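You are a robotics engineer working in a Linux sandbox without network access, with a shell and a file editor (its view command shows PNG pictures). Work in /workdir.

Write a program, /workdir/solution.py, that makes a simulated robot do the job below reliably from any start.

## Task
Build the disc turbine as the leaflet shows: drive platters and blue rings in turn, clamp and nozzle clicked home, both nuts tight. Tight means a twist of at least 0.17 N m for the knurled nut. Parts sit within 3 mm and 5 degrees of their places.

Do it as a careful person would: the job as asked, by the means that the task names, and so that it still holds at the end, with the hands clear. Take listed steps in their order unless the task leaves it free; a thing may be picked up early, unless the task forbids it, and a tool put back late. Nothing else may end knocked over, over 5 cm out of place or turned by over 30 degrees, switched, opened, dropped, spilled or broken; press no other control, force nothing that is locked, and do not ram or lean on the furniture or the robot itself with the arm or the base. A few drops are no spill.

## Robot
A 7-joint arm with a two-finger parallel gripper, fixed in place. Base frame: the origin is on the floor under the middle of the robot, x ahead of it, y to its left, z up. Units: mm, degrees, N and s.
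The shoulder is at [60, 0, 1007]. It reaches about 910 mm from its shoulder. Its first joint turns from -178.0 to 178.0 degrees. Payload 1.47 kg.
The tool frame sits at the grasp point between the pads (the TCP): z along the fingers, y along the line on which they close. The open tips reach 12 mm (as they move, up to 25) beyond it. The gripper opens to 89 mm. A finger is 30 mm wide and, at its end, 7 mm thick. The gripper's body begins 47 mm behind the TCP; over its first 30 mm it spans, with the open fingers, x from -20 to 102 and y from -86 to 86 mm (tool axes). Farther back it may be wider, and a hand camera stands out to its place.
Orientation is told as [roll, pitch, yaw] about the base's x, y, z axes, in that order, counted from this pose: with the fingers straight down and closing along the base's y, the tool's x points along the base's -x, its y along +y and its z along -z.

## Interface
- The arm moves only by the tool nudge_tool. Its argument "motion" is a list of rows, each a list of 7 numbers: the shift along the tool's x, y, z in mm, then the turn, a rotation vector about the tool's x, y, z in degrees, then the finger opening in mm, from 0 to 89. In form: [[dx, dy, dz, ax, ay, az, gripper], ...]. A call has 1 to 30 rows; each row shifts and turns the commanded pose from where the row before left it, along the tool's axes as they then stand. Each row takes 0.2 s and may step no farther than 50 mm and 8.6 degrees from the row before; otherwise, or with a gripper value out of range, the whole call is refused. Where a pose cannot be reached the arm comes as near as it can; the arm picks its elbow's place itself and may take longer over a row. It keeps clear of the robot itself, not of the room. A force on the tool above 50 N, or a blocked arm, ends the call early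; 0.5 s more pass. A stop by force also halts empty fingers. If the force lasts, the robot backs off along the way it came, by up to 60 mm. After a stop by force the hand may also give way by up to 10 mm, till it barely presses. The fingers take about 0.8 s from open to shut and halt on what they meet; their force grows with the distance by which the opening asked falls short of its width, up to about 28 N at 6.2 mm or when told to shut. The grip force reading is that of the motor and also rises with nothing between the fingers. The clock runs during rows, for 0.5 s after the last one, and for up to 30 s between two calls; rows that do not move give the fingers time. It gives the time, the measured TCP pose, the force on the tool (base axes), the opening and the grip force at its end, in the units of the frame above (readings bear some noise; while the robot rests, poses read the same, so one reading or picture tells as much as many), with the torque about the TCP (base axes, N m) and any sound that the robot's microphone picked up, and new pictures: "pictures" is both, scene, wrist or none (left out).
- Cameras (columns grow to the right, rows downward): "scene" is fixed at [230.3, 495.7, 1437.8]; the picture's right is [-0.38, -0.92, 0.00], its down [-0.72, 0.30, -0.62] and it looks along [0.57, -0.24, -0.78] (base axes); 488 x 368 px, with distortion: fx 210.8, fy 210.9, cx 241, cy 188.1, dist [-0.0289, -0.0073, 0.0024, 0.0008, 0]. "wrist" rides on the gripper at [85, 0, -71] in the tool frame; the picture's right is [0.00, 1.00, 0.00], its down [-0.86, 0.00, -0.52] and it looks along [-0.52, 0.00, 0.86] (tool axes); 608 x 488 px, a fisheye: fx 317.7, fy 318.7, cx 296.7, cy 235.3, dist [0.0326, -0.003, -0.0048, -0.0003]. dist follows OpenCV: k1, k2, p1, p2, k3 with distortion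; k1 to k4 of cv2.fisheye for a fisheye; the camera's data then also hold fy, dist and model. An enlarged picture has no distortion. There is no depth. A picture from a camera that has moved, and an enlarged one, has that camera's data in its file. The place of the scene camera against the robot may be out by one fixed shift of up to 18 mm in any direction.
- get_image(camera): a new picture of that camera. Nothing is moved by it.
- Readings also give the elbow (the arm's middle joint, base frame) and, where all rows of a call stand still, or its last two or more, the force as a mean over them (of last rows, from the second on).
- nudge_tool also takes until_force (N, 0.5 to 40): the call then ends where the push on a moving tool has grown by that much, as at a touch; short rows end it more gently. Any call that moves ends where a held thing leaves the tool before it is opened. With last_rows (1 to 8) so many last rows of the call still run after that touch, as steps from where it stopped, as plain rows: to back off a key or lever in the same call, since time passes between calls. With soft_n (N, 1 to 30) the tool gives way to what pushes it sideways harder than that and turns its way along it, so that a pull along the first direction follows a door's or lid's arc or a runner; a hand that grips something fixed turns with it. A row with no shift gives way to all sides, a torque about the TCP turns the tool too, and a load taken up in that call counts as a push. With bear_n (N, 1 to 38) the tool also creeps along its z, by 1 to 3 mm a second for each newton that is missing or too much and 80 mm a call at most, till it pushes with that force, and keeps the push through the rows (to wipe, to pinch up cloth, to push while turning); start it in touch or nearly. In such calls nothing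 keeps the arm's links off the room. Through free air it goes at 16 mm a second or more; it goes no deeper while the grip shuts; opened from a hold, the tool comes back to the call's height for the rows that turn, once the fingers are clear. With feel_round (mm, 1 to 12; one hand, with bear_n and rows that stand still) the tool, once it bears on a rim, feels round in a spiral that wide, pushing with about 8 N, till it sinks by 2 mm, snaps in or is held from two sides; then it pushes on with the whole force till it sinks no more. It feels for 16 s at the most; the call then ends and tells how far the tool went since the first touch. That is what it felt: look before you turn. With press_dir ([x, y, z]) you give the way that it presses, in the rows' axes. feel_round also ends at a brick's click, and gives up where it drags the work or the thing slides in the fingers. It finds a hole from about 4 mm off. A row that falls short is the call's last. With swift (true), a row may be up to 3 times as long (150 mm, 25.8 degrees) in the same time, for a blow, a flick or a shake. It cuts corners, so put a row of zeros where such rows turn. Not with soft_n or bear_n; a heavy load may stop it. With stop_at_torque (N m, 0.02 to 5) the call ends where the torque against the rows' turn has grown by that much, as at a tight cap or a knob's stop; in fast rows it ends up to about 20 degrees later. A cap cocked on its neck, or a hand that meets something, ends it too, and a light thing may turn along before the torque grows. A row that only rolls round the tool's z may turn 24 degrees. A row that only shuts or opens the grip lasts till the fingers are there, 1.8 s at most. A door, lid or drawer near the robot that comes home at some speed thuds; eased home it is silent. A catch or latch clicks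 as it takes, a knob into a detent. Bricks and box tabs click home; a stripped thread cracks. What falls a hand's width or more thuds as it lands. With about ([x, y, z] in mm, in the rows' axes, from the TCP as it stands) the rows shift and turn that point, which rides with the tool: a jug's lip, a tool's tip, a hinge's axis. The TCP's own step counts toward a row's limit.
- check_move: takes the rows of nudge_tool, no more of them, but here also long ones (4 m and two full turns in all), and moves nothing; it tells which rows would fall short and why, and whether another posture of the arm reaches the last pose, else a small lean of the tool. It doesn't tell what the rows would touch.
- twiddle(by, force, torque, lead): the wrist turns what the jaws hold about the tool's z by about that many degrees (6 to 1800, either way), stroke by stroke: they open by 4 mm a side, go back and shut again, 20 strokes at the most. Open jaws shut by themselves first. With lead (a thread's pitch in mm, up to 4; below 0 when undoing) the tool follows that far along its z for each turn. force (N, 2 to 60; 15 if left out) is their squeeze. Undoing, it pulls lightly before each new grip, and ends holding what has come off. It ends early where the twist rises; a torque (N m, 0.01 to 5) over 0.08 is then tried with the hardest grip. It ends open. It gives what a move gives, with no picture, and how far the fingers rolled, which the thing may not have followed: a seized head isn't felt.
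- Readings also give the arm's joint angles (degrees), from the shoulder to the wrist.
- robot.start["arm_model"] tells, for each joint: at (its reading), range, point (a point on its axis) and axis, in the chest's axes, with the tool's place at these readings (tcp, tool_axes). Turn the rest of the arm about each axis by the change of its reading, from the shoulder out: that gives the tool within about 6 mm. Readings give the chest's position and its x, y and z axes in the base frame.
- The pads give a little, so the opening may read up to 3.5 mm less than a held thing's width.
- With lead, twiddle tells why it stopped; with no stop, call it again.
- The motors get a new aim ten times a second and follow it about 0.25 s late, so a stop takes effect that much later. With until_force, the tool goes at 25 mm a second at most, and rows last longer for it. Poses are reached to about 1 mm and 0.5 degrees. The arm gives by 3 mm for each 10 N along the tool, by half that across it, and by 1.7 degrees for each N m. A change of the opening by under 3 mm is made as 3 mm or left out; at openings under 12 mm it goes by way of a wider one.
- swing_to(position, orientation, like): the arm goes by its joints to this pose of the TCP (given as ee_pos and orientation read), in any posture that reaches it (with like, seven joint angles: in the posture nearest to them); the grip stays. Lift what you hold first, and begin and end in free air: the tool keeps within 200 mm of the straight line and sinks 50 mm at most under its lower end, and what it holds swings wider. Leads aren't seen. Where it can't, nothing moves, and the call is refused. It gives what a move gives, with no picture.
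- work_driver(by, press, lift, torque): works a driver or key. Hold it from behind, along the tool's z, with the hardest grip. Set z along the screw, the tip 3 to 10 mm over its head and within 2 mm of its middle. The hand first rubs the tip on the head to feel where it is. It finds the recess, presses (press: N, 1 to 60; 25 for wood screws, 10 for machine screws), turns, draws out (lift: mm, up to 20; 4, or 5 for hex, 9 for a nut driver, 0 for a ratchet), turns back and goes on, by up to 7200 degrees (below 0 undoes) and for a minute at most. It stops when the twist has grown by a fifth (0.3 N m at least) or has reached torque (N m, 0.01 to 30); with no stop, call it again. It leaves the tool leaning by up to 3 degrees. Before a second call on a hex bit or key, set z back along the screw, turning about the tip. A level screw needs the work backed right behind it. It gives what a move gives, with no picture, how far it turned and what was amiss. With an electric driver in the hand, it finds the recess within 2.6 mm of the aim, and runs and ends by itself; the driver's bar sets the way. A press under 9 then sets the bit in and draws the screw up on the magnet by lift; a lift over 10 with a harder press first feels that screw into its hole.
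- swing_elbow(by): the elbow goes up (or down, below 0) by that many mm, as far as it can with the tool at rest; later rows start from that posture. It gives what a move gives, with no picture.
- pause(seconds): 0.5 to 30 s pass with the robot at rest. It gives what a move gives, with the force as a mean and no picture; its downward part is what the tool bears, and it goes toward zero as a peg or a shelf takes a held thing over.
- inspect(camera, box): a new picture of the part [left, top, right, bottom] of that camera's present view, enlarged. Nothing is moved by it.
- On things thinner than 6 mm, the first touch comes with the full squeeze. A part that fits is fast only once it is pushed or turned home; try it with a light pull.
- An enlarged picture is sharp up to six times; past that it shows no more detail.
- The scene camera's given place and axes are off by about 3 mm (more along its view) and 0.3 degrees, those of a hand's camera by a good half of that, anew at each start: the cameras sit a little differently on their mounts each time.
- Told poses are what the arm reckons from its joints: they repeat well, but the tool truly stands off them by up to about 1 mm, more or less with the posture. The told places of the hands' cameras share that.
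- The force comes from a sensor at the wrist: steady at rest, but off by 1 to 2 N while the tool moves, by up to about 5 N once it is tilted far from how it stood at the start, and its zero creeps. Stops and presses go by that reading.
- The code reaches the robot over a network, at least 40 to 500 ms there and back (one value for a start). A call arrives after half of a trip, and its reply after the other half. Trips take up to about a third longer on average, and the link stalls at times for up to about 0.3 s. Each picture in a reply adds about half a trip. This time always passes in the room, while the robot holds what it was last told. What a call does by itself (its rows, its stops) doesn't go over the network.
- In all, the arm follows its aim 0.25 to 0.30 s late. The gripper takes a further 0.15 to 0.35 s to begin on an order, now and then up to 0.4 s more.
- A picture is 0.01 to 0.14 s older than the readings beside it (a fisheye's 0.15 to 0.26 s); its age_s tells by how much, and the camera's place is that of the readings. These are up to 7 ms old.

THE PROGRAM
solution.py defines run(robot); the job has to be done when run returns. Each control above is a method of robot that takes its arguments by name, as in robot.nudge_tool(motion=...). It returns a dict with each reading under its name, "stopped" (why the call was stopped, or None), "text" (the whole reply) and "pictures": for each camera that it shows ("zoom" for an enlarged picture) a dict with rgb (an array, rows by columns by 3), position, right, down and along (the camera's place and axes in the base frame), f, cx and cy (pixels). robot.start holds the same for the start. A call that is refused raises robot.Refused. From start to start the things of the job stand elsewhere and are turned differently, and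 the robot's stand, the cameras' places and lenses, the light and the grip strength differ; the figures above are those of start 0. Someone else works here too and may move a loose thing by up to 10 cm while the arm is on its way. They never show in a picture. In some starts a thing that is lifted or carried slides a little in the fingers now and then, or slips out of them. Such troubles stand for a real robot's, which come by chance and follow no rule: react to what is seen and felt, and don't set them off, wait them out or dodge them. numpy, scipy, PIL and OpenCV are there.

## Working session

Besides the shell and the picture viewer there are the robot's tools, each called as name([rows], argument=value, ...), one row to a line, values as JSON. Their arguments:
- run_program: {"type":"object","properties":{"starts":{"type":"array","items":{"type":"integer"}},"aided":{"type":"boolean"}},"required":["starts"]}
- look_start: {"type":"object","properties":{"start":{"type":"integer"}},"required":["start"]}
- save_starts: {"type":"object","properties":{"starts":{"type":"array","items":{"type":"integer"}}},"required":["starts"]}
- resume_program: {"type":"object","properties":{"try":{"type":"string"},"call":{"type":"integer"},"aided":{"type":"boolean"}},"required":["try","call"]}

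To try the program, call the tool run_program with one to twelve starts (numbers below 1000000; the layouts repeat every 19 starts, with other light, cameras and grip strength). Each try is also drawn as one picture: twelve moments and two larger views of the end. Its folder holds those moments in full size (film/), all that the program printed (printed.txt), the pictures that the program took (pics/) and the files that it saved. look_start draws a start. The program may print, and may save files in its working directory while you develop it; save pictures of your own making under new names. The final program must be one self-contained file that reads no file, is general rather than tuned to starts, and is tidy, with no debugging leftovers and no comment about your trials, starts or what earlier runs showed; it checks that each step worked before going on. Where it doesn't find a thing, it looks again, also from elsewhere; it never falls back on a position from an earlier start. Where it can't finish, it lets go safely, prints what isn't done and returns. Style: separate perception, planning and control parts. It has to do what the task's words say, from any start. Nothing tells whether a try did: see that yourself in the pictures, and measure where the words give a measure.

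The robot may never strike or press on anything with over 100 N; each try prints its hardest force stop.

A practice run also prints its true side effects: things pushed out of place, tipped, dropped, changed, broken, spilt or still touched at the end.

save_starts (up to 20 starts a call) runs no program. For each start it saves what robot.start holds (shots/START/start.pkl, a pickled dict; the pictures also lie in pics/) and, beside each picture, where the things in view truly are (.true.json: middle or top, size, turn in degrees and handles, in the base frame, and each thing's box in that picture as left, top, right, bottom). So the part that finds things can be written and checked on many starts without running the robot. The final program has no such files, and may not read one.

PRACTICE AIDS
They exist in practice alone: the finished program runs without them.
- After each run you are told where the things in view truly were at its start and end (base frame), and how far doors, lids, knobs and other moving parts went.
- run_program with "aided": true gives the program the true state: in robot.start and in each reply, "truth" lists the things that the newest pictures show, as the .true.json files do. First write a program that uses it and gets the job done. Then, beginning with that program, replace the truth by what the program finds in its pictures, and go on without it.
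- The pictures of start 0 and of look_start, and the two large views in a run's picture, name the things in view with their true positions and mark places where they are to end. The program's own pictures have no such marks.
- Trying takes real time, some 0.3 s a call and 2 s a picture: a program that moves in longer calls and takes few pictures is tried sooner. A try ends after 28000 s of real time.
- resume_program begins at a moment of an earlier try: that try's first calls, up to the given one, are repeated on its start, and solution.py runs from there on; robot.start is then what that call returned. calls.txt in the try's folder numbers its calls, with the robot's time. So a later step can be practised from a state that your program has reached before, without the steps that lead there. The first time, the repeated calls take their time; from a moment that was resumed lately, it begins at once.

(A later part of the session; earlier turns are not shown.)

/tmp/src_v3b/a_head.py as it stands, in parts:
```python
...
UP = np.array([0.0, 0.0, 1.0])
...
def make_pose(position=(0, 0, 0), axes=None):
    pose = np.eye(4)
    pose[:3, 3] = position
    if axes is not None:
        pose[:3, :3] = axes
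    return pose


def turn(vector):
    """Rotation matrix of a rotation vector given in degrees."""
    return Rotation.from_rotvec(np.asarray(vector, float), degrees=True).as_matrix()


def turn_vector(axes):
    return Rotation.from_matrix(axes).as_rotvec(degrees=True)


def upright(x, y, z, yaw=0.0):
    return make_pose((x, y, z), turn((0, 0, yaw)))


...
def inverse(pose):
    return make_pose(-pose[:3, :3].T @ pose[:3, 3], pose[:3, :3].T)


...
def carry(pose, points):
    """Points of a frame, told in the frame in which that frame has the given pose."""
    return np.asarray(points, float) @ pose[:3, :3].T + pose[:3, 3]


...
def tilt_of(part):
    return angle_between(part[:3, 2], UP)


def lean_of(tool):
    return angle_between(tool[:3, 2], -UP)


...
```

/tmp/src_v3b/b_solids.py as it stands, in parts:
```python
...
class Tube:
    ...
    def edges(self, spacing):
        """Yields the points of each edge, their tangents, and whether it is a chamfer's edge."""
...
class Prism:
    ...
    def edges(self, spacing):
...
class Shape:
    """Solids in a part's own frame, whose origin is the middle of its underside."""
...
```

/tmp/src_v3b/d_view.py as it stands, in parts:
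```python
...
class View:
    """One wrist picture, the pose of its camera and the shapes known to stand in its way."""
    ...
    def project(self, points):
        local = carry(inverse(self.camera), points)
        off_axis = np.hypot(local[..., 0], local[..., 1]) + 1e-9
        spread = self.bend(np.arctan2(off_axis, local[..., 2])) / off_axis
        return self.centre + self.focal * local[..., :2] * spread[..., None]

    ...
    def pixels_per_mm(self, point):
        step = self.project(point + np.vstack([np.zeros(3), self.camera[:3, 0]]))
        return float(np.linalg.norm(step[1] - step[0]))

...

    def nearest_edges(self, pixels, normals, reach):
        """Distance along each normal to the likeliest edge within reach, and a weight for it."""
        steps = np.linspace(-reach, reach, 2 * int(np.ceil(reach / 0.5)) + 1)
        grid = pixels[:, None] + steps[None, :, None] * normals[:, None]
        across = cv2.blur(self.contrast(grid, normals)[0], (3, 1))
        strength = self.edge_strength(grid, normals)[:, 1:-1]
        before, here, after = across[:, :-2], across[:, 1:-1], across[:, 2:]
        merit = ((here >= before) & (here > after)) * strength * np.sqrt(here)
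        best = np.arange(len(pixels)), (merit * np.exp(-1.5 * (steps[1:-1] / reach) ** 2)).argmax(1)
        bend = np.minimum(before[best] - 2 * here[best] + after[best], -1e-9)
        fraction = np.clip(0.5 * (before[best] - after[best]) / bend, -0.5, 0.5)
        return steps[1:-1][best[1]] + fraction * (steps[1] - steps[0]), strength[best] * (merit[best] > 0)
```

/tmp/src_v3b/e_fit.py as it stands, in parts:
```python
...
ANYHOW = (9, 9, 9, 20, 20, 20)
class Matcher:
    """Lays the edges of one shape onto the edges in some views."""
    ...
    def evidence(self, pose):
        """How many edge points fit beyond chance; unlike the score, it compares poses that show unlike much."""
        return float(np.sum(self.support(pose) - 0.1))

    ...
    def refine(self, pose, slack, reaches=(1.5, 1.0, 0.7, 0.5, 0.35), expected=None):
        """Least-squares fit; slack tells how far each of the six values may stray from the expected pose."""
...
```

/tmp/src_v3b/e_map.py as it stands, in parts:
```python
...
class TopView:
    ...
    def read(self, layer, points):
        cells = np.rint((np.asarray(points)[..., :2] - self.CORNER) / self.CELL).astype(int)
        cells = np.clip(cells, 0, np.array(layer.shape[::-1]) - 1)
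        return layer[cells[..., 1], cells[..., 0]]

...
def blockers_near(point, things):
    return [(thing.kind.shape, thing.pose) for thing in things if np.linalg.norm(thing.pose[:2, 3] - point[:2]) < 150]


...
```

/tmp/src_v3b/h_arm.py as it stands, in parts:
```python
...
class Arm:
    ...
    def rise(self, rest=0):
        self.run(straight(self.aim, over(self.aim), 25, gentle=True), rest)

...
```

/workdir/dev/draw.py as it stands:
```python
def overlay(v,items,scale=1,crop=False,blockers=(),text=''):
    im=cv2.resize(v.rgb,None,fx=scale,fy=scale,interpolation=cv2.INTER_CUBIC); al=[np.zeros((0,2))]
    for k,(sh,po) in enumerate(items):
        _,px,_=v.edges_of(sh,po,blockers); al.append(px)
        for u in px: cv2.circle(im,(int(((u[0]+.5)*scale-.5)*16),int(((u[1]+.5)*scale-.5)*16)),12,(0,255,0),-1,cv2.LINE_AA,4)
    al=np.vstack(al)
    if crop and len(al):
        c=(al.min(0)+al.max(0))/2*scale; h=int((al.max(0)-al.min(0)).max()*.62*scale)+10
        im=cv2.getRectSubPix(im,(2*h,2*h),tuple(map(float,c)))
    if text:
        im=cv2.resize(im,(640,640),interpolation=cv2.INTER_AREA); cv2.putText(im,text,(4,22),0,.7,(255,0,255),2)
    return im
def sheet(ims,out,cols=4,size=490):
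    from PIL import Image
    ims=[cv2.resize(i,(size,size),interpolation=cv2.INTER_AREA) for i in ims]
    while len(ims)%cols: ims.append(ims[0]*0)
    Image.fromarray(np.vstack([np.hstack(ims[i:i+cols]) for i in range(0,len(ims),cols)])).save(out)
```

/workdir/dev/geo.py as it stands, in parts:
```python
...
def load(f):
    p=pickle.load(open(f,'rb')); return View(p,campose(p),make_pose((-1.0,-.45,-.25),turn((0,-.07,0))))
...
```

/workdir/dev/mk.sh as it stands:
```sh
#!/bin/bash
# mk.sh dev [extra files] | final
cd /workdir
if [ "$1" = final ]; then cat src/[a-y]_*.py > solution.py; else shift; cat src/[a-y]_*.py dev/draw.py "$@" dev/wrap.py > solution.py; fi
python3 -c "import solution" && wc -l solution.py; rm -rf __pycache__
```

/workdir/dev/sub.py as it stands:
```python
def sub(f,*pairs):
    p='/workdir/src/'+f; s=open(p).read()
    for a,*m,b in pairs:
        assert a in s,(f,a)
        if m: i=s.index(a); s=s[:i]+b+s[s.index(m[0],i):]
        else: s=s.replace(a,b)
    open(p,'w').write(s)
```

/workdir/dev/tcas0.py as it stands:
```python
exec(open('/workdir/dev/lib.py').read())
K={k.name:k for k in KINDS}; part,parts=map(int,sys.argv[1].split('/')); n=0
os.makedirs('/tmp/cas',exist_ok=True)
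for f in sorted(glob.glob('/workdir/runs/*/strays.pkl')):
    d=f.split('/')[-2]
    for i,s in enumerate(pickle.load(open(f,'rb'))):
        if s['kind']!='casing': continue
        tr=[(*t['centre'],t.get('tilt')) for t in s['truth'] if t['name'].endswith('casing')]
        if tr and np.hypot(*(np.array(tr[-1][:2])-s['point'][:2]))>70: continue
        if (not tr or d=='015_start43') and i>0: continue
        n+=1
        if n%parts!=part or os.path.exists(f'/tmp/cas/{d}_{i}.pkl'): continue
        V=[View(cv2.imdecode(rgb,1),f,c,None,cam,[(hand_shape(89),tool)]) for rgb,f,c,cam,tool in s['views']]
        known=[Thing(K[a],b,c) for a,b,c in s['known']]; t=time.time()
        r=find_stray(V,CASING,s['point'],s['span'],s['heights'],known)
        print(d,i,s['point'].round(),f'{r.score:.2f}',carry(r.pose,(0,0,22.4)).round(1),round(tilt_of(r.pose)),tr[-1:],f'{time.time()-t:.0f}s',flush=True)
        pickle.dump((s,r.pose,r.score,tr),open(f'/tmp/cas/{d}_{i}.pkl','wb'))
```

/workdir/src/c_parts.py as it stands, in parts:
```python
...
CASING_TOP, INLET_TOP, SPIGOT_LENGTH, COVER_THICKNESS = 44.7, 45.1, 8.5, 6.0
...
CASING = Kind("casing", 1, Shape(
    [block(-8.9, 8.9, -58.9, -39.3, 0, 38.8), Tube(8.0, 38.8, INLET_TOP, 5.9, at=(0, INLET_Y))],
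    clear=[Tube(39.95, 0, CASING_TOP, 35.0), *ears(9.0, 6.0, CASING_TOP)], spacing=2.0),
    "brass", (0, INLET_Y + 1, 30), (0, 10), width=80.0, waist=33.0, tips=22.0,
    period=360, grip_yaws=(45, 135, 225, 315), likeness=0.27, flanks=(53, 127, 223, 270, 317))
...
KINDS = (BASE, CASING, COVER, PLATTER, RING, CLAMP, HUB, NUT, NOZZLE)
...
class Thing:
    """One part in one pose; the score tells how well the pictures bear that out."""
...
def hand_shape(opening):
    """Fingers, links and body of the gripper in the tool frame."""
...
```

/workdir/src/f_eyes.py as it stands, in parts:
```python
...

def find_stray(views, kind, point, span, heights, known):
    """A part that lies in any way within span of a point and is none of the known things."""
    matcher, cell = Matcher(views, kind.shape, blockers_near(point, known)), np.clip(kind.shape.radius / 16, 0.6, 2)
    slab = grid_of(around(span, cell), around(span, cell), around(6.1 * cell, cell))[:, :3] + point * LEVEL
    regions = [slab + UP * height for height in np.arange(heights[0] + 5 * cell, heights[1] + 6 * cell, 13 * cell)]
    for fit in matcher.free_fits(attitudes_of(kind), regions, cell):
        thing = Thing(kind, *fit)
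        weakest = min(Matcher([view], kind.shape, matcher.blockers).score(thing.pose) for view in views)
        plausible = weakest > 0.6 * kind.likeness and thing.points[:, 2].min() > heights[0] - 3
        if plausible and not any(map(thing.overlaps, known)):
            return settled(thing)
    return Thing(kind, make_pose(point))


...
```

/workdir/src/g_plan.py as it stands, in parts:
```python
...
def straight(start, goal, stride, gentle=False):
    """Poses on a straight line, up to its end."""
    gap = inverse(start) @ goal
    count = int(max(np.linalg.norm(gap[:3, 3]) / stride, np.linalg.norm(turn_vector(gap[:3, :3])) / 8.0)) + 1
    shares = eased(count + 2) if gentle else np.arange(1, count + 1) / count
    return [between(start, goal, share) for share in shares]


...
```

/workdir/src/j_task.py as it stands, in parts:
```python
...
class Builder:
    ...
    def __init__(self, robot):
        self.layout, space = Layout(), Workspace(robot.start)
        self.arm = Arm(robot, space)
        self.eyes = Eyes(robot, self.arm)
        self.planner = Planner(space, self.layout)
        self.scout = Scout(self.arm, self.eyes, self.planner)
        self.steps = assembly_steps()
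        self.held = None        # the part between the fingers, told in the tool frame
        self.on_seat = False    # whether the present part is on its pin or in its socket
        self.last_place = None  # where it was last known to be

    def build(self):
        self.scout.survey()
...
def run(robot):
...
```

```bash
cat /tmp/c0.txt /tmp/c1.txt | sort
```

```text
017_start121 0 [520.  31. 864.] 0.00 [520.   31.3 886.7] 0 [(510.0, 66.0, 762.0, 0)] 82s
017_start121 1 [513.  75. 772.] 0.41 [514.3  74.7 761.6] 0 [(510.0, 66.0, 762.0, 0)] 62s
017_start43 0 [471. 245. 875.] 0.42 [479.3 233.7 777. ] 0 [(487.0, 239.0, 777.0, 0)] 95s
017_start45 0 [509. 239. 874.] 0.38 [513.4 223.7 779.2] 14 [(508.0, 215.0, 778.0, 14)] 95s
017_start45 1 [511. 223. 869.] 0.31 [509.4 224.1 778.8] 13 [(504.0, 216.0, 778.0, 13)] 100s
017_start47 0 [500.  83. 875.] 0.46 [498.7  84.5 762.1] 0 [(507.0, 80.0, 762.0, 0)] 97s
017_start49 0 [549. -69. 837.] 0.43 [547.1 -67.2 762.1] 0 [(555.0, -65.0, 762.0, 0)] 93s
018_start198 0 [ 423. -389.  874.] 0.00 [ 422.9 -388.9  896.7] 0 [] 93s
018_start200 0 [581. -12. 773.] 0.00 [580.9 -12.5 794.9] 0 [] 91s
020_start53 0 [ 451. -114.  789.] 0.31 [ 452.1 -122.8  785.7] 90 [(460.0, -122.0, 780.0, 90)] 141s
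020_start53 1 [440. -62. 786.] 0.40 [435.2 -45.2 761.8] 180 [(444.0, -51.0, 762.0, 180)] 139s
020_start53 3 [578.  50. 785.] 0.00 [578.   50.  807.6] 0 [(592.0, 14.0, 794.0, 103)] 148s
020_start55 0 [664. -96. 791.] 0.26 [ 665.9 -106.1  786. ] 90 [(659.0, -106.0, 780.0, 90)] 147s
020_start55 1 [ 628. -110.  745.] 0.35 [ 665.4 -106.6  786.4] 90 [(659.0, -106.0, 780.0, 90)] 148s
020_start55 2 [659. -45. 786.] 0.44 [656.5 -37.3 761.6] 180 [(651.0, -44.0, 762.0, 180)] 137s
020_start55 3 [639. -12. 787.] 0.27 [645.6   1.  786.2] 90 [(638.0, 3.0, 780.0, 90)] 131s
020_start55 4 [635. -60. 786.] 0.39 [631.  -95.6 761.6] 0 [(626.0, -87.0, 762.0, 180)] 139s
020_start56 0 [636. 138. 792.] 0.28 [637.3 145.  786.6] 90 [(630.0, 147.0, 780.0, 90)] 137s
020_start56 1 [621.  85. 787.] 0.39 [618.   79.1 761.6] 180 [(613.0, 87.0, 762.0, 180)] 143s
020_start56 2 [618.  79. 751.] 0.39 [619.2  78.9 761.8] 180 [(614.0, 87.0, 762.0, 180)] 136s
```

```bash
cd /workdir; cat > dev/tcas1.py <<'E'
exec(open('/workdir/dev/lib.py').read())
K={k.name:k for k in KINDS}; ims=[]
INL=Shape(CASING.shape.opaque,spacing=0.7)
for f in sorted(glob.glob('/tmp/cas/*.pkl')):
    s,pose,score,tr=pickle.load(open(f,'rb'))
    if score==0: continue
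    V=[View(cv2.imdecode(rgb,1),f_,c,None,cam,[(hand_shape(89),tool)]) for rgb,f_,c,cam,tool in s['views']]
    known=[Thing(K[a],b,c) for a,b,c in s['known']]; B=blockers_near(s['point'],known)
    m=Matcher(V,CASING.shape,B); mi=Matcher(V,INL,B,pivot=(0,-49,22)); out=[]
    for p in (pose,pose@make_pose(UP*CASING_TOP,turn((0,180,0)))):
        p=m.refine(m.refine(p,ANYHOW),ANYHOW); q=mi.refine(p,(0.5,0.5,0.5,1,1,1))
        out.append(f'all {m.score(p):.2f} ev {m.evidence(p):.0f} inlet {mi.score(p):.2f} ref {mi.score(q):.2f} ev {mi.evidence(q):.0f}')
        if len(out)==1 and '020' in f and len(ims)<16: ims+=[overlay(v,[(INL,q)],3,True,B,f[-10:-4]) for v in V]
    print(f[9:-4],round(tilt_of(pose)),tr[-1][3],f'{V[0].pixels_per_mm(pose[:3,3]):.1f}px |',' | '.join(out))
sheet(ims,'/tmp/a.png',6,260)
E
python3 dev/tcas1.py
```

```text
015_start43_0 4 3 1.6px | all 0.44 ev 598 inlet 0.31 ref 0.32 ev 217 | all 0.44 ev 552 inlet 0.23 ref 0.25 ev 99
017_start121_1 0 0 1.5px | all 0.41 ev 538 inlet 0.36 ref 0.37 ev 245 | all 0.40 ev 463 inlet 0.23 ref 0.30 ev 107
017_start43_0 0 0 1.5px | all 0.42 ev 554 inlet 0.28 ref 0.31 ev 204 | all 0.42 ev 508 inlet 0.23 ref 0.23 ev 90
017_start45_0 14 14 1.5px | all 0.38 ev 470 inlet 0.33 ref 0.34 ev 224 | all 0.37 ev 410 inlet 0.26 ref 0.27 ev 107
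017_start45_1 13 13 1.5px | all 0.36 ev 428 inlet 0.32 ref 0.33 ev 219 | all 0.35 ev 380 inlet 0.26 ref 0.28 ev 113
017_start47_0 0 0 1.4px | all 0.46 ev 635 inlet 0.35 ref 0.40 ev 302 | all 0.46 ev 588 inlet 0.29 ref 0.35 ev 165
017_start49_0 0 0 1.4px | all 0.43 ev 580 inlet 0.27 ref 0.29 ev 187 | all 0.44 ev 540 inlet 0.23 ref 0.26 ev 110
020_start53_0 90 90 1.5px | all 0.31 ev 353 inlet 0.23 ref 0.24 ev 116 | all 0.31 ev 349 inlet 0.22 ref 0.27 ev 143
020_start53_1 180 180 1.6px | all 0.40 ev 491 inlet 0.47 ref 0.50 ev 268 | all 0.36 ev 457 inlet 0.20 ref 0.21 ev 112
020_start55_0 90 90 1.6px | all 0.26 ev 279 inlet 0.11 ref 0.13 ev 22 | all 0.26 ev 278 inlet 0.14 ref 0.16 ev 52
020_start55_1 90 90 1.6px | all 0.35 ev 421 inlet 0.19 ref 0.25 ev 123 | all 0.36 ev 442 inlet 0.30 ref 0.36 ev 221
020_start55_2 180 180 1.6px | all 0.44 ev 540 inlet 0.54 ref 0.55 ev 250 | all 0.40 ev 520 inlet 0.21 ref 0.22 ev 117
020_start55_3 90 90 1.6px | all 0.27 ev 293 inlet 0.12 ref 0.13 ev 26 | all 0.27 ev 295 inlet 0.13 ref 0.16 ev 47
020_start55_4 0 180 1.2px | all 0.39 ev 500 inlet 0.16 ref 0.18 ev 77 | all 0.45 ev 546 inlet 0.49 ref 0.50 ev 267
020_start56_0 90 90 1.6px | all 0.28 ev 270 inlet 0.18 ref 0.18 ev 70 | all 0.28 ev 269 inlet 0.17 ref 0.18 ev 65
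020_start56_1 180 180 1.5px | all 0.39 ev 463 inlet 0.54 ref 0.57 ev 231 | all 0.35 ev 438 inlet 0.19 ref 0.20 ev 89
020_start56_2 180 180 1.6px | all 0.39 ev 461 inlet 0.52 ref 0.55 ev 222 | all 0.35 ev 433 inlet 0.18 ref 0.20 ev 81
```

View /tmp/a.png

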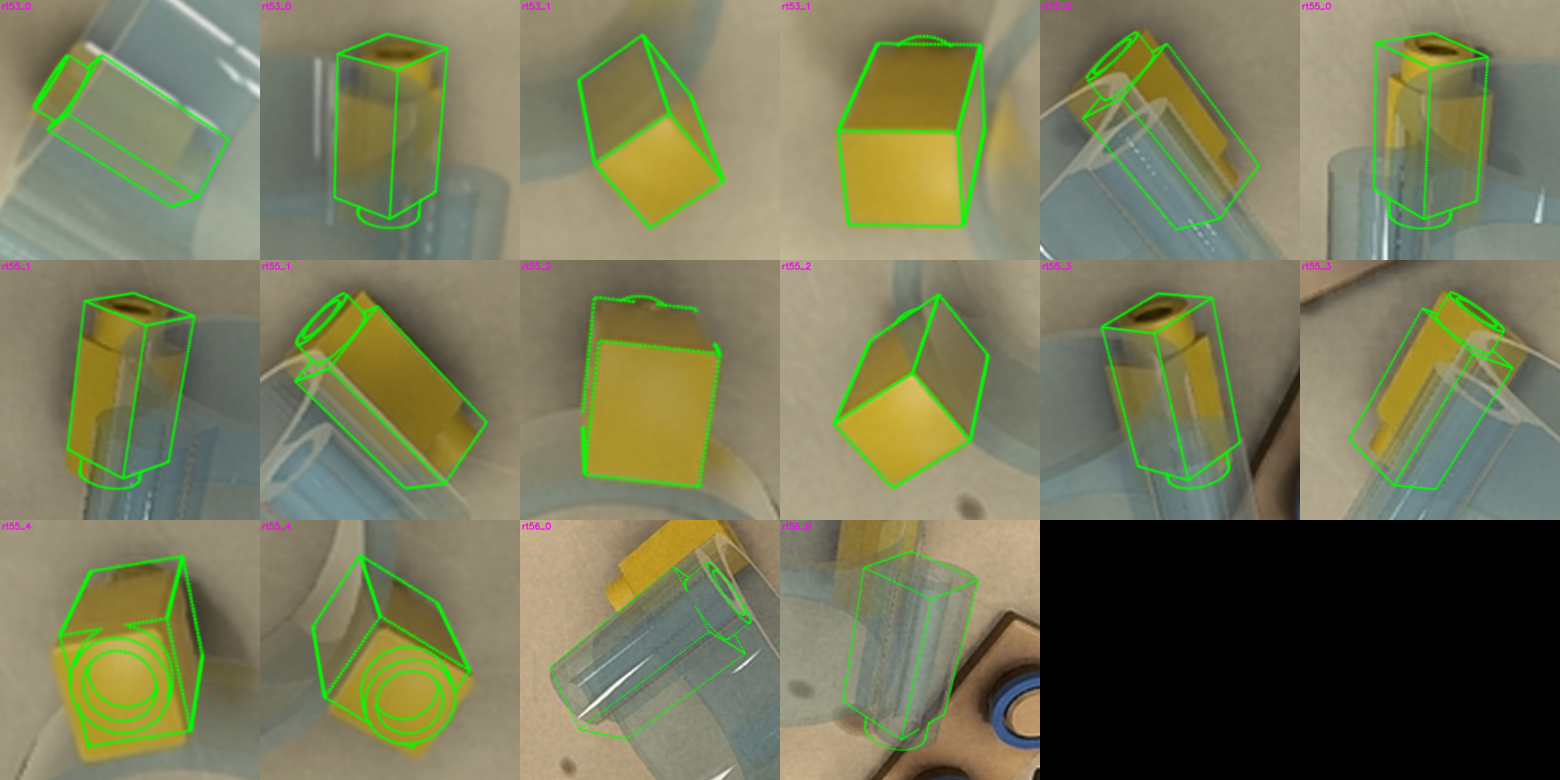

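```bash
cd /workdir; cat > dev/tcas1.py <<'E'
exec(open('/workdir/dev/lib.py').read())
K={k.name:k for k in KINDS}; ims=[]
def fill(view, shape, pose, mode):
    mask=np.zeros(view.rgb.shape[:2],np.float32)
    for solid in shape.opaque:
        px=view.project(carry(pose,np.vstack([e[0] for e in solid.edges(1.0)])))
        cv2.fillConvexPoly(mask,cv2.convexHull(np.rint(px).astype(np.int32)),1.0)
    ppm=view.pixels_per_mm(pose[:3,3])
    k=mask-cv2.GaussianBlur(mask,(0,0),mode*ppm)
    r,g,b=np.log(view.rgb.astype(np.float32)+20).transpose(2,0,1)
    y=(g-b)
    k*=view.open_area
    return cv2.matchTemplate(y,k[2:-2,2:-2],cv2.TM_CCOEFF).max()/ (np.abs(k).sum()+1)
for f in sorted(glob.glob('/tmp/cas/*.pkl')):
    s,pose,score,tr=pickle.load(open(f,'rb'))
    if score==0: continue
    V=[View(cv2.imdecode(rgb,1),f_,c,None,cam,[(hand_shape(89),tool)]) for rgb,f_,c,cam,tool in s['views']]
    known=[Thing(K[a],b,c) for a,b,c in s['known']]; B=blockers_near(s['point'],known)
    m=Matcher(V,CASING.shape,B); mid=make_pose(UP*CASING_TOP/2)
    P=[m.refine(m.refine(pose@mid@make_pose(axes=turn(t))@inverse(mid),ANYHOW),ANYHOW) for t in ((0,0,0),(0,180,0),(180,0,0),(0,0,180))]
    print(f'{f[9:-4]:16}',round(tilt_of(pose)),tr[-1][3],*[np.array([100*sum(fill(v,CASING.shape,p,mode) for v in V) for p in P]).round().astype(int) for mode in (0.7,1.2,2)],[round(m.evidence(p)) for p in P],[round(m.score(p),2) for p in P])
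E
python3 dev/tcas1.py; cat /tmp/c0.txt /tmp/c1.txt | sort | tail -7
```

```text
015_start43_0    4 3 [13 11  0  0] [19 17  0  0] [26 24  0  0] [598, 552, 511, 515] [0.44, 0.44, 0.44, 0.4]
017_start121_1   0 0 [13 10  0  0] [19 16  1  0] [26 23  1  0] [538, 463, 429, 434] [0.41, 0.4, 0.37, 0.35]
017_start43_0    0 0 [12 10  0  0] [18 16  0  0] [25 22  0  0] [554, 508, 475, 481] [0.42, 0.42, 0.41, 0.38]
017_start45_0    14 14 [15 14  0  1] [23 22  1  1] [33 31  1  1] [470, 410, 377, 389] [0.38, 0.37, 0.34, 0.33]
017_start45_1    13 13 [16 14  1  1] [24 22  1  2] [34 31  2  3] [428, 380, 344, 345] [0.36, 0.35, 0.33, 0.31]
017_start47_0    0 0 [9 9 0 0] [14 14  0  0] [21 20  0  0] [635, 588, 524, 536] [0.46, 0.46, 0.43, 0.41]
017_start49_0    0 0 [10  9  0  0] [15 14  0  0] [22 20  0  0] [580, 540, 476, 485] [0.43, 0.44, 0.41, 0.38]
020_start53_0    90 90 [5 6 0 0] [8 9 0 0] [11 13  0  0] [353, 349, 281, 283] [0.31, 0.31, 0.29, 0.3]
020_start53_1    180 180 [12 10  0  0] [19 15  0  0] [26 22  0  0] [491, 457, 409, 400] [0.4, 0.36, 0.34, 0.36]
020_start55_0    90 90 [6 8 1 1] [ 9 13  1  1] [14 19  1  2] [279, 278, 260, 263] [0.26, 0.26, 0.26, 0.26]
020_start55_1    90 90 [11 14  2  2] [16 20  3  2] [22 27  4  3] [421, 442, 364, 363] [0.35, 0.36, 0.32, 0.32]
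020_start55_2    180 180 [16 14  0  1] [24 21  1  1] [32 29  1  1] [540, 520, 470, 463] [0.44, 0.4, 0.37, 0.39]
020_start55_3    90 90 [6 8 1 1] [10 13  1  1] [16 20  1  1] [293, 295, 255, 251] [0.27, 0.27, 0.26, 0.25]
020_start55_4    0 180 [15 15  0  0] [22 23  0  0] [29 31  0  0] [500, 546, 452, 449] [0.39, 0.45, 0.39, 0.36]
020_start56_0    90 90 [-1 -1  0  0] [-2 -2 -1 -1] [-4 -4 -2 -2] [270, 269, 271, 288] [0.28, 0.28, 0.26, 0.27]
020_start56_1    180 180 [18 16  0  0] [26 22  0  0] [34 31  0  1] [463, 438, 386, 377] [0.39, 0.35, 0.32, 0.34]
020_start56_2    180 180 [18 16  0  0] [26 23  0  0] [34 30  0  0] [461, 433, 384, 376] [0.39, 0.35, 0.32, 0.34]
020_start55 1 [ 628. -110.  745.] 0.35 [ 665.4 -106.6  786.4] 90 [(659.0, -106.0, 780.0, 90)] 148s
020_start55 2 [659. -45. 786.] 0.44 [656.5 -37.3 761.6] 180 [(651.0, -44.0, 762.0, 180)] 137s
020_start55 3 [639. -12. 787.] 0.27 [645.6   1.  786.2] 90 [(638.0, 3.0, 780.0, 90)] 131s
020_start55 4 [635. -60. 786.] 0.39 [631.  -95.6 761.6] 0 [(626.0, -87.0, 762.0, 180)] 139s
020_start56 0 [636. 138. 792.] 0.28 [637.3 145.  786.6] 90 [(630.0, 147.0, 780.0, 90)] 137s
020_start56 1 [621.  85. 787.] 0.39 [618.   79.1 761.6] 180 [(613.0, 87.0, 762.0, 180)] 143s
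020_start56 2 [618.  79. 751.] 0.39 [619.2  78.9 761.8] 180 [(614.0, 87.0, 762.0, 180)] 136s
```

```bash
cd /workdir; pkill -f tcas0.py; cat dev/sub.py; cat src/h_arm.py; sed -n 1,60p src/e_map.py
```

```text
def sub(f,*pairs):
    p='/workdir/src/'+f; s=open(p).read()
    for a,*m,b in pairs:
        assert a in s,(f,a)
        if m: i=s.index(a); s=s[:i]+b+s[s.index(m[0],i):]
        else: s=s.replace(a,b)
    open(p,'w').write(s)
# ======================================================================================
# Control
# ======================================================================================

class Setback(Exception):
    """Something did not go as planned, and may be tried again."""


class Defeat(Exception):
    """The job cannot be finished."""


class Arm:
    """Moves the hand and keeps its latest readings. Its aim is the pose that was last commanded."""

    def __init__(self, robot, space):
        self.robot, self.space, self.reply = robot, space, robot.start
        self.aim, self.opening, self.sounds = self.pose, WIDEST_OPENING, ""

    @property
    def pose(self):
        axes = Rotation.from_euler("xyz", self.reply["orientation"], degrees=True).as_matrix() @ FINGERS_DOWN
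        return make_pose(self.reply["ee_pos"], axes)

    @property
    def side(self):
        return self.space.side_of(self.aim)

    @property
    def width(self):
        return float(np.clip(self.reply["width"], 0, WIDEST_OPENING))

    @property
    def force(self):
        return np.array(self.reply.get("mean force", self.reply["wrist_force"]), float)

    @property
    def twist(self):
        """The torque that resists a clockwise turn of the upright hand."""
        return float(self.reply["ft_torque"][2])

    @property
    def joints(self):
        return self.reply["joint angles"]

    @property
    def clicked(self):
        """Whether a catch was heard to take, and not to let go again."""
        return self.sounds.rfind("snap") > self.sounds.rfind("pop")

    def holds(self, kind):
        return abs(self.width - kind.width) < 4 and "left the tool" not in str(self.reply["stopped"])

    def call(self, control, **arguments):
        try:
            self.reply = control(**arguments)
        except self.robot.Refused as refusal:
            raise Setback(refusal) from None
        self.sounds += f" {self.reply.get('heard', '')}"

    def follow(self, poses, openings=None, **options):
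        """Runs through the poses; gives the reason for stopping early, or an empty text."""
        openings = openings or [self.opening] * len(poses)
        for first in range(0, len(poses), 30):
            way = [self.aim, *poses[first:first + 30]]
            steps = [inverse(a) @ b for a, b in zip(way, way[1:])]
            rows = [[*step[:3, 3], *turn_vector(step[:3, :3]), opening]
                    for step, opening in zip(steps, openings[first:])]
            self.call(self.robot.nudge_tool, motion=np.round(rows, 5).tolist(), **options)
            self.aim, self.opening = way[-1], rows[-1][-1]
            reason = self.reply["stopped"] or next((key for key in self.reply if key.startswith("out of reach")), "")
            if reason:
                self.aim = nearest_on(way, self.pose) if "row's line" in reason else self.pose
                return reason
        return ""

    def run(self, poses, rest=2):
        """Runs through free air, and stands still for some rows so that pictures are sharp."""
        reason = self.follow(poses + poses[-1:] * rest)
        if reason:
            raise Setback(reason)
        self.aim = between(self.aim, self.pose, 0.2)

    def rise(self, rest=0):
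        self.run(straight(self.aim, over(self.aim), 25, gentle=True), rest)

    def travel(self, goal, stride=45):
        self.run(self.space.route(self.aim, goal, stride))

    def probe(self, *legs, force=6.0):
        """Feels its way along straight legs, each given as its end and its stride; tells whether it touched."""
        poses = [self.aim]
        for goal, stride in legs:
            poses += straight(poses[-1], goal, stride)
        reason = self.follow(poses[1:], until_force=force)
        if reason and "force" not in reason:
            raise Setback(reason)
        return bool(reason)

    def lower(self, goal, *legs, force=6.0):
        """Comes straight down towards a pose, by legs that end at heights over it; gives the height reached."""
        above = raised(goal, self.aim[2, 3] - goal[2, 3])
        legs = [(raised(goal, height), stride) for height, stride in legs if goal[2, 3] + height < above[2, 3]]
        self.probe((above, 4.9), *legs, force=force)
        return self.pose[2, 3] - goal[2, 3]

    def ease_off(self):
        """Takes the load off whatever the hand presses on."""
        if np.linalg.norm(self.aim[:3, 3] - self.pose[:3, 3]) > 1.5:
            self.follow(straight(self.aim, self.pose, 4.0))

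    def wipe(self, shift):
        """Moves sideways while bearing down lightly."""
        self.follow(straight(self.aim, shifted(self.aim, shift), 3.0), bear_n=4.0, until_force=12.0)
        self.aim = self.pose

    def grip(self, opening):
        self.follow([self.aim], [float(opening)])

    def swing_to(self, goal):
        """Goes to an upright pose in free air, with the elbow up."""
        orientation = Rotation.from_matrix(goal[:3, :3] @ FINGERS_DOWN).as_euler("xyz", degrees=True)
        like = [self.space.polar(goal)[0], 0, 0, 110, 0, 70, self.space.side_of(goal) - 180]
        self.call(self.robot.swing_to, position=goal[:3, 3].tolist(), orientation=orientation.tolist(), like=like)
        self.aim = self.pose

    def unwind(self, towards, limit=60.0):
        """Brings the elbow back up, facing a place, if the arm has twisted by more than the limit."""
        if max(abs(self.joints[2]), abs(self.joints[4]) - 1.5 * lean_of(self.aim)) >= limit or self.joints[5] < 0:
            azimuth, _ = self.space.polar(towards)
            home = self.space.pose_at(azimuth, 490, TRAVEL_HEIGHT + 100, np.clip(self.side, 90, 270))
            self.follow(self.space.route(self.aim, home, 40))
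            self.swing_to(home)


def body_colour(view):
    """The colour of the gripper's white body, which fills the foot of a whole wrist picture."""
    patch = view.rgb[-len(view.rgb) // 12:].reshape(-1, 3).astype(float)
    return np.median(patch[patch[:, 1] >= np.median(patch[:, 1])], 0)


def white_of(views):
    colours = np.array([body_colour(view) for view in views])
    return np.median(colours / colours[:, 1:2], 0)


def ramp(values, zero, one):
    return np.clip((values - zero) / (one - zero), 0, 1)


def colour_layer(view, colour, white):
    """From 0 to 1 for each pixel: how well it matches the named colour."""
    red, green, blue = cv2.split(np.log(view.rgb.astype(np.float32) / white.astype(np.float32) + 4))
    if colour == "red":
        return ramp(red - green, 0.3, 0.6) * ramp(green - blue, 0.5, 0.3)
    if colour == "blue":
        return ramp(blue - red, 0.1, 0.45)
    if colour == "brass":
        return ramp(green - blue - 0.5 * (red - green), 0.17, 0.38) * ramp(red - green, 0.5, 0.35)
    if colour == "grey":
        return ramp(red - blue, 0.2, -0.02)
    shade = np.float32(np.log(body_colour(view)[1] + 4)) - green
    if colour == "shade":
        return shade
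    if colour == "dark":
        return ramp(shade, 0.1, 0.7) * ramp(np.abs(red - blue), 0.45, 0.25)
    if colour == "steel":
        return np.maximum(ramp(red - blue, 0.14, 0.02), ramp(shade, 0.1, 0.5) * ramp(red - blue, 0.4, 0.25))
    warmth = cv2.blur(red - blue, (3, 3))
    if colour == "wood":
        return ramp(warmth, 0.04, 0.14) * ramp(shade, 1.1, 0.8)
    return ramp(warmth, 0.04, 0.09) * ramp(warmth, 0.3, 0.24) * ramp(shade, 0.8, 0.5)


def alike(kind, other):
    return kind.colour == other.colour or {kind.colour, other.colour} <= {"grey", "steel", "dark"}


class TopView:
    """Colour maps of level planes, put together from whole wrist pictures."""
    CELL, COARSE = 2.0, 4
    CORNER, SIZE = np.array([-240.0, -960.0]), (1280, 1920)  # covers the reach of the arm

    def __init__(self, views, white=None):
        self.views, self.white, self.layers = views, white_of(views) if white is None else white, {}
        size = np.array(self.SIZE) / (self.CELL * self.COARSE)
        nodes = np.stack(np.meshgrid(np.arange(size[0]), np.arange(size[1])), -1)
        self.nodes = self.CORNER + self.CELL * (self.COARSE * (nodes + 0.5) - 0.5)

    def layer(self, colour, height):
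        """The map of one colour, as if everything lay at that height."""
        key = colour, round(height)
        if key not in self.layers:
            points = np.dstack([self.nodes, np.full(self.nodes.shape[:2], height)])
            total = weights = 0.0
```

```bash
cd /workdir; rm -rf /tmp/src_v3c; cp -r src /tmp/src_v3c; python3 - <<'E'
exec(open('dev/sub.py').read())
sub('d_view.py',('''    def nearest_edges(self, pixels, normals, reach):''','''    def brass_within(self, shape, pose):
        """How much yellower the picture is just inside the outline of a shape's opaque solids than just outside."""
        mask = np.zeros(self.rgb.shape[:2], np.float32)
        for solid in shape.opaque:
            pixels = self.project(carry(pose, np.vstack([rim for rim, _, _ in solid.edges(1.0)])))
            cv2.fillConvexPoly(mask, cv2.convexHull(np.rint(pixels).astype(np.int32)), 1.0)
        border = (mask - cv2.GaussianBlur(mask, (0, 0), 1.2 * self.pixels_per_mm(pose[:3, 3]))) * self.open_area
        yellow = np.log((self.rgb[..., 1] + 20.0) / (self.rgb[..., 2] + 20.0))
        return float((border * (yellow - np.median(yellow))).sum() / (np.abs(border).sum() + 10))

    def nearest_edges(self, pixels, normals, reach):'''))
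sub('f_eyes.py',('''def find_stray(''','''def by_its_inlet(matcher, pose):
    """The casing's pose and its score: its clear body fits at any turn and either end up, so the inlet decides."""
    def brass(option):
        return sum(view.brass_within(CASING.shape, option) for view in matcher.views)

    options = []
    for end in (pose, pose @ make_pose(UP * CASING_TOP, turn((0, 180, 0)))):
        spun = max((end @ upright(0, 0, 0, spin) for spin in range(0, 360, 2)), key=brass)
        options.append(matcher.refine(matcher.refine(spun, ANYHOW), ANYHOW))
    best = max(options, key=lambda option: brass(option) * matcher.evidence(option))
    return best, matcher.score(best)


def find_stray('''),
('''        thing = Thing(kind, *fit)
''','''        thing = Thing(kind, *(by_its_inlet(matcher, fit[0]) if kind is CASING else fit))
'''))
sub('j_task.py',('''            self.held = None
            self.arm.rise(rest=2)
''','''            self.held = None
            if lean_of(self.arm.aim) > 40:  # rising at once, the fingers could hook under it
                self.arm.run(straight(self.arm.aim, self.arm.aim @ make_pose((0, 0, -50)), 10), rest=0)
            self.arm.rise(rest=2)
'''))
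E
cat > dev/tcas1.py <<'E'
exec(open('/workdir/dev/lib.py').read())
K={k.name:k for k in KINDS}; ims=[]; INL=Shape(CASING.shape.opaque,spacing=0.7)
for f in sorted(glob.glob('/tmp/cas/*.pkl')):
    s,pose,score,tr=pickle.load(open(f,'rb'))
    if score==0: continue
    V=[View(cv2.imdecode(rgb,1),f_,c,None,cam,[(hand_shape(89),tool)]) for rgb,f_,c,cam,tool in s['views']]
    known=[Thing(K[a],b,c) for a,b,c in s['known']]; B=blockers_near(s['point'],known)
    m=Matcher(V,CASING.shape,B); t=time.time(); p,sc=by_its_inlet(m,pose)
    print(f'{f[9:-4]:16}',round(tilt_of(pose)),tr[-1][3],round(tilt_of(p)),turn_vector(pose[:3,:3].T@p[:3,:3]).round(),f'{score:.2f} {sc:.2f} {sum(v.brass_within(CASING.shape,p) for v in V):.2f} {time.time()-t:.1f}s')
    ims+=[overlay(V[0],[(INL,p)],3,True,B,f[-10:-4])]
sheet(ims,'/tmp/a.png',6,220)
E
python3 dev/tcas1.py
```

```text
015_start43_0    4 3 4 [ 0. -0.  0.] 0.44 0.44 0.17 5.4s
017_start121_1   0 0 0 [-0. -0. -0.] 0.41 0.41 0.16 6.0s
017_start43_0    0 0 0 [ 0. -0.  0.] 0.42 0.42 0.16 4.7s
017_start45_0    14 14 14 [ 0. -0.  0.] 0.38 0.38 0.22 4.7s
017_start45_1    13 13 13 [ 1. -0.  1.] 0.31 0.36 0.23 5.2s
017_start47_0    0 0 0 [ 0.  0. -0.] 0.46 0.46 0.13 4.9s
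017_start49_0    0 0 0 [0. 0. 0.] 0.43 0.43 0.14 4.5s
020_start53_0    90 90 90 [ -0. 180.  -0.] 0.31 0.31 0.07 4.9s
020_start53_1    180 180 180 [ 0. -0. -0.] 0.40 0.40 0.17 5.5s
020_start55_0    90 90 90 [ -6. 180.  -0.] 0.26 0.33 0.14 5.0s
020_start55_1    90 90 90 [   1. -180.    0.] 0.35 0.33 0.18 4.8s
020_start55_2    180 180 180 [-0. -0.  0.] 0.44 0.44 0.22 4.7s
020_start55_3    90 90 90 [  -5. -180.    0.] 0.27 0.33 0.15 4.7s
020_start55_4    0 180 180 [ -0. 180.   0.] 0.39 0.45 0.22 4.7s
020_start56_0    90 90 90 [-130. -124.   -0.] 0.28 0.33 0.12 5.3s
020_start56_1    180 180 180 [ 0. -0. -0.] 0.39 0.39 0.25 5.0s
020_start56_2    180 180 180 [ 0. -0. -0.] 0.39 0.39 0.24 5.4s
```

View /tmp/a.png

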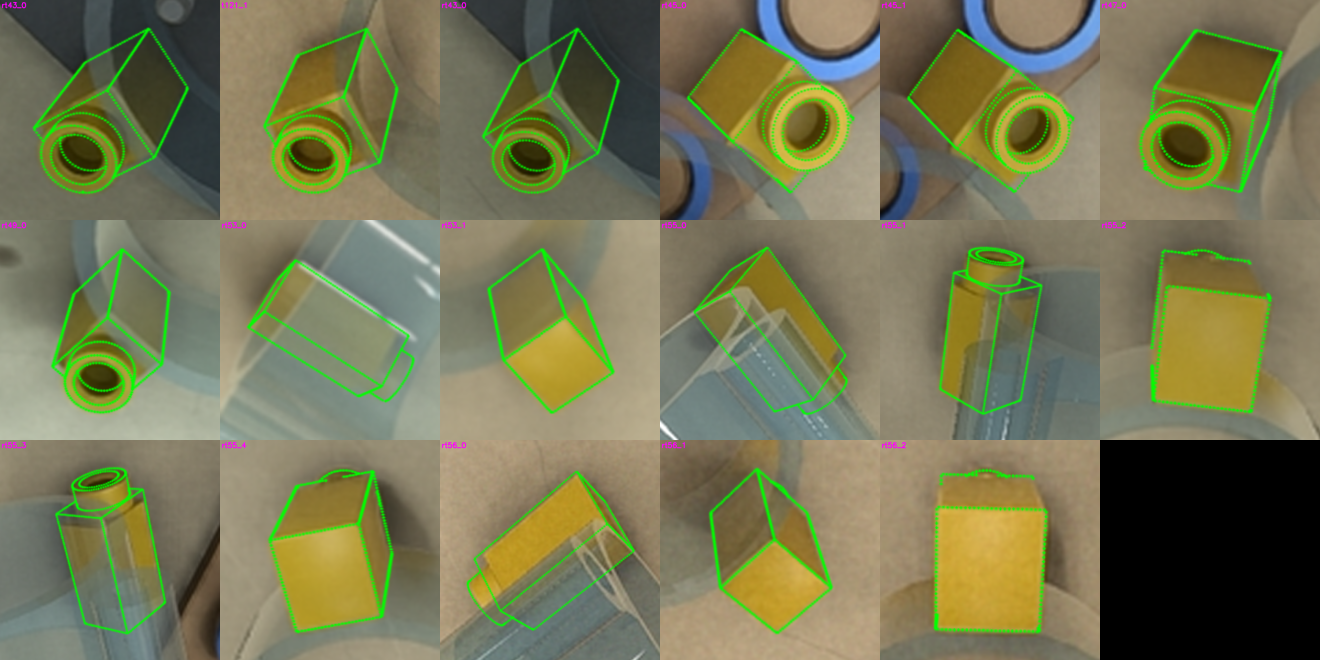

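```bash
cd /workdir; dev/mk.sh dev; timeout 550 python3 dev/smoke.py 016_start47 2>&1 | tail -8 | cut -c1-200
```

```text
2126 solution.py
#280 r0 nudge_tool {'motion': 30, 'stop_at_torque': 0.28} t=0.0 p=[302.4, 364.3, 840.8] o=[-0.0, 0.0, -41.6] F=[0.0, 0.0, 0.0] T=[0.0, 0.0, 0.0] w=23.2 g=0.1 J=[0, 0, 0, 110, 0, 70, -140] 
#281 r0 nudge_tool {'motion': 1} t=0.0 p=[302.4, 364.3, 840.8] o=[-0.0, 0.0, -41.6] F=[0.0, 0.0, 0.0] T=[0.0, 0.0, 0.0] w=35.4 g=0.1 J=[0, 0, 0, 110, 0, 70, -82] 
#282 r0 nudge_tool {'motion': 6} t=0.0 p=[302.4, 364.3, 880.0] o=[-0.0, 0.0, -41.6] F=[0.0, 0.0, 0.0] T=[0.0, 0.0, 0.0] w=35.4 g=0.1 J=[0, 0, 0, 110, 0, 70, -82] 
#283 r0 inspect
   error [0. 0. 0.] 0.0
The turbine is built.
#284 r0 nudge_tool {'motion': 5} t=0.0 p=[302.4, 364.3, 940.0] o=[-0.0, 0.0, -41.6] F=[0.0, 0.0, 0.0] T=[0.0, 0.0, 0.0] w=35.4 g=0.1 J=[0, 0, 0, 110, 0, 70, -82] 
                                                                                                                                                                                                        
```

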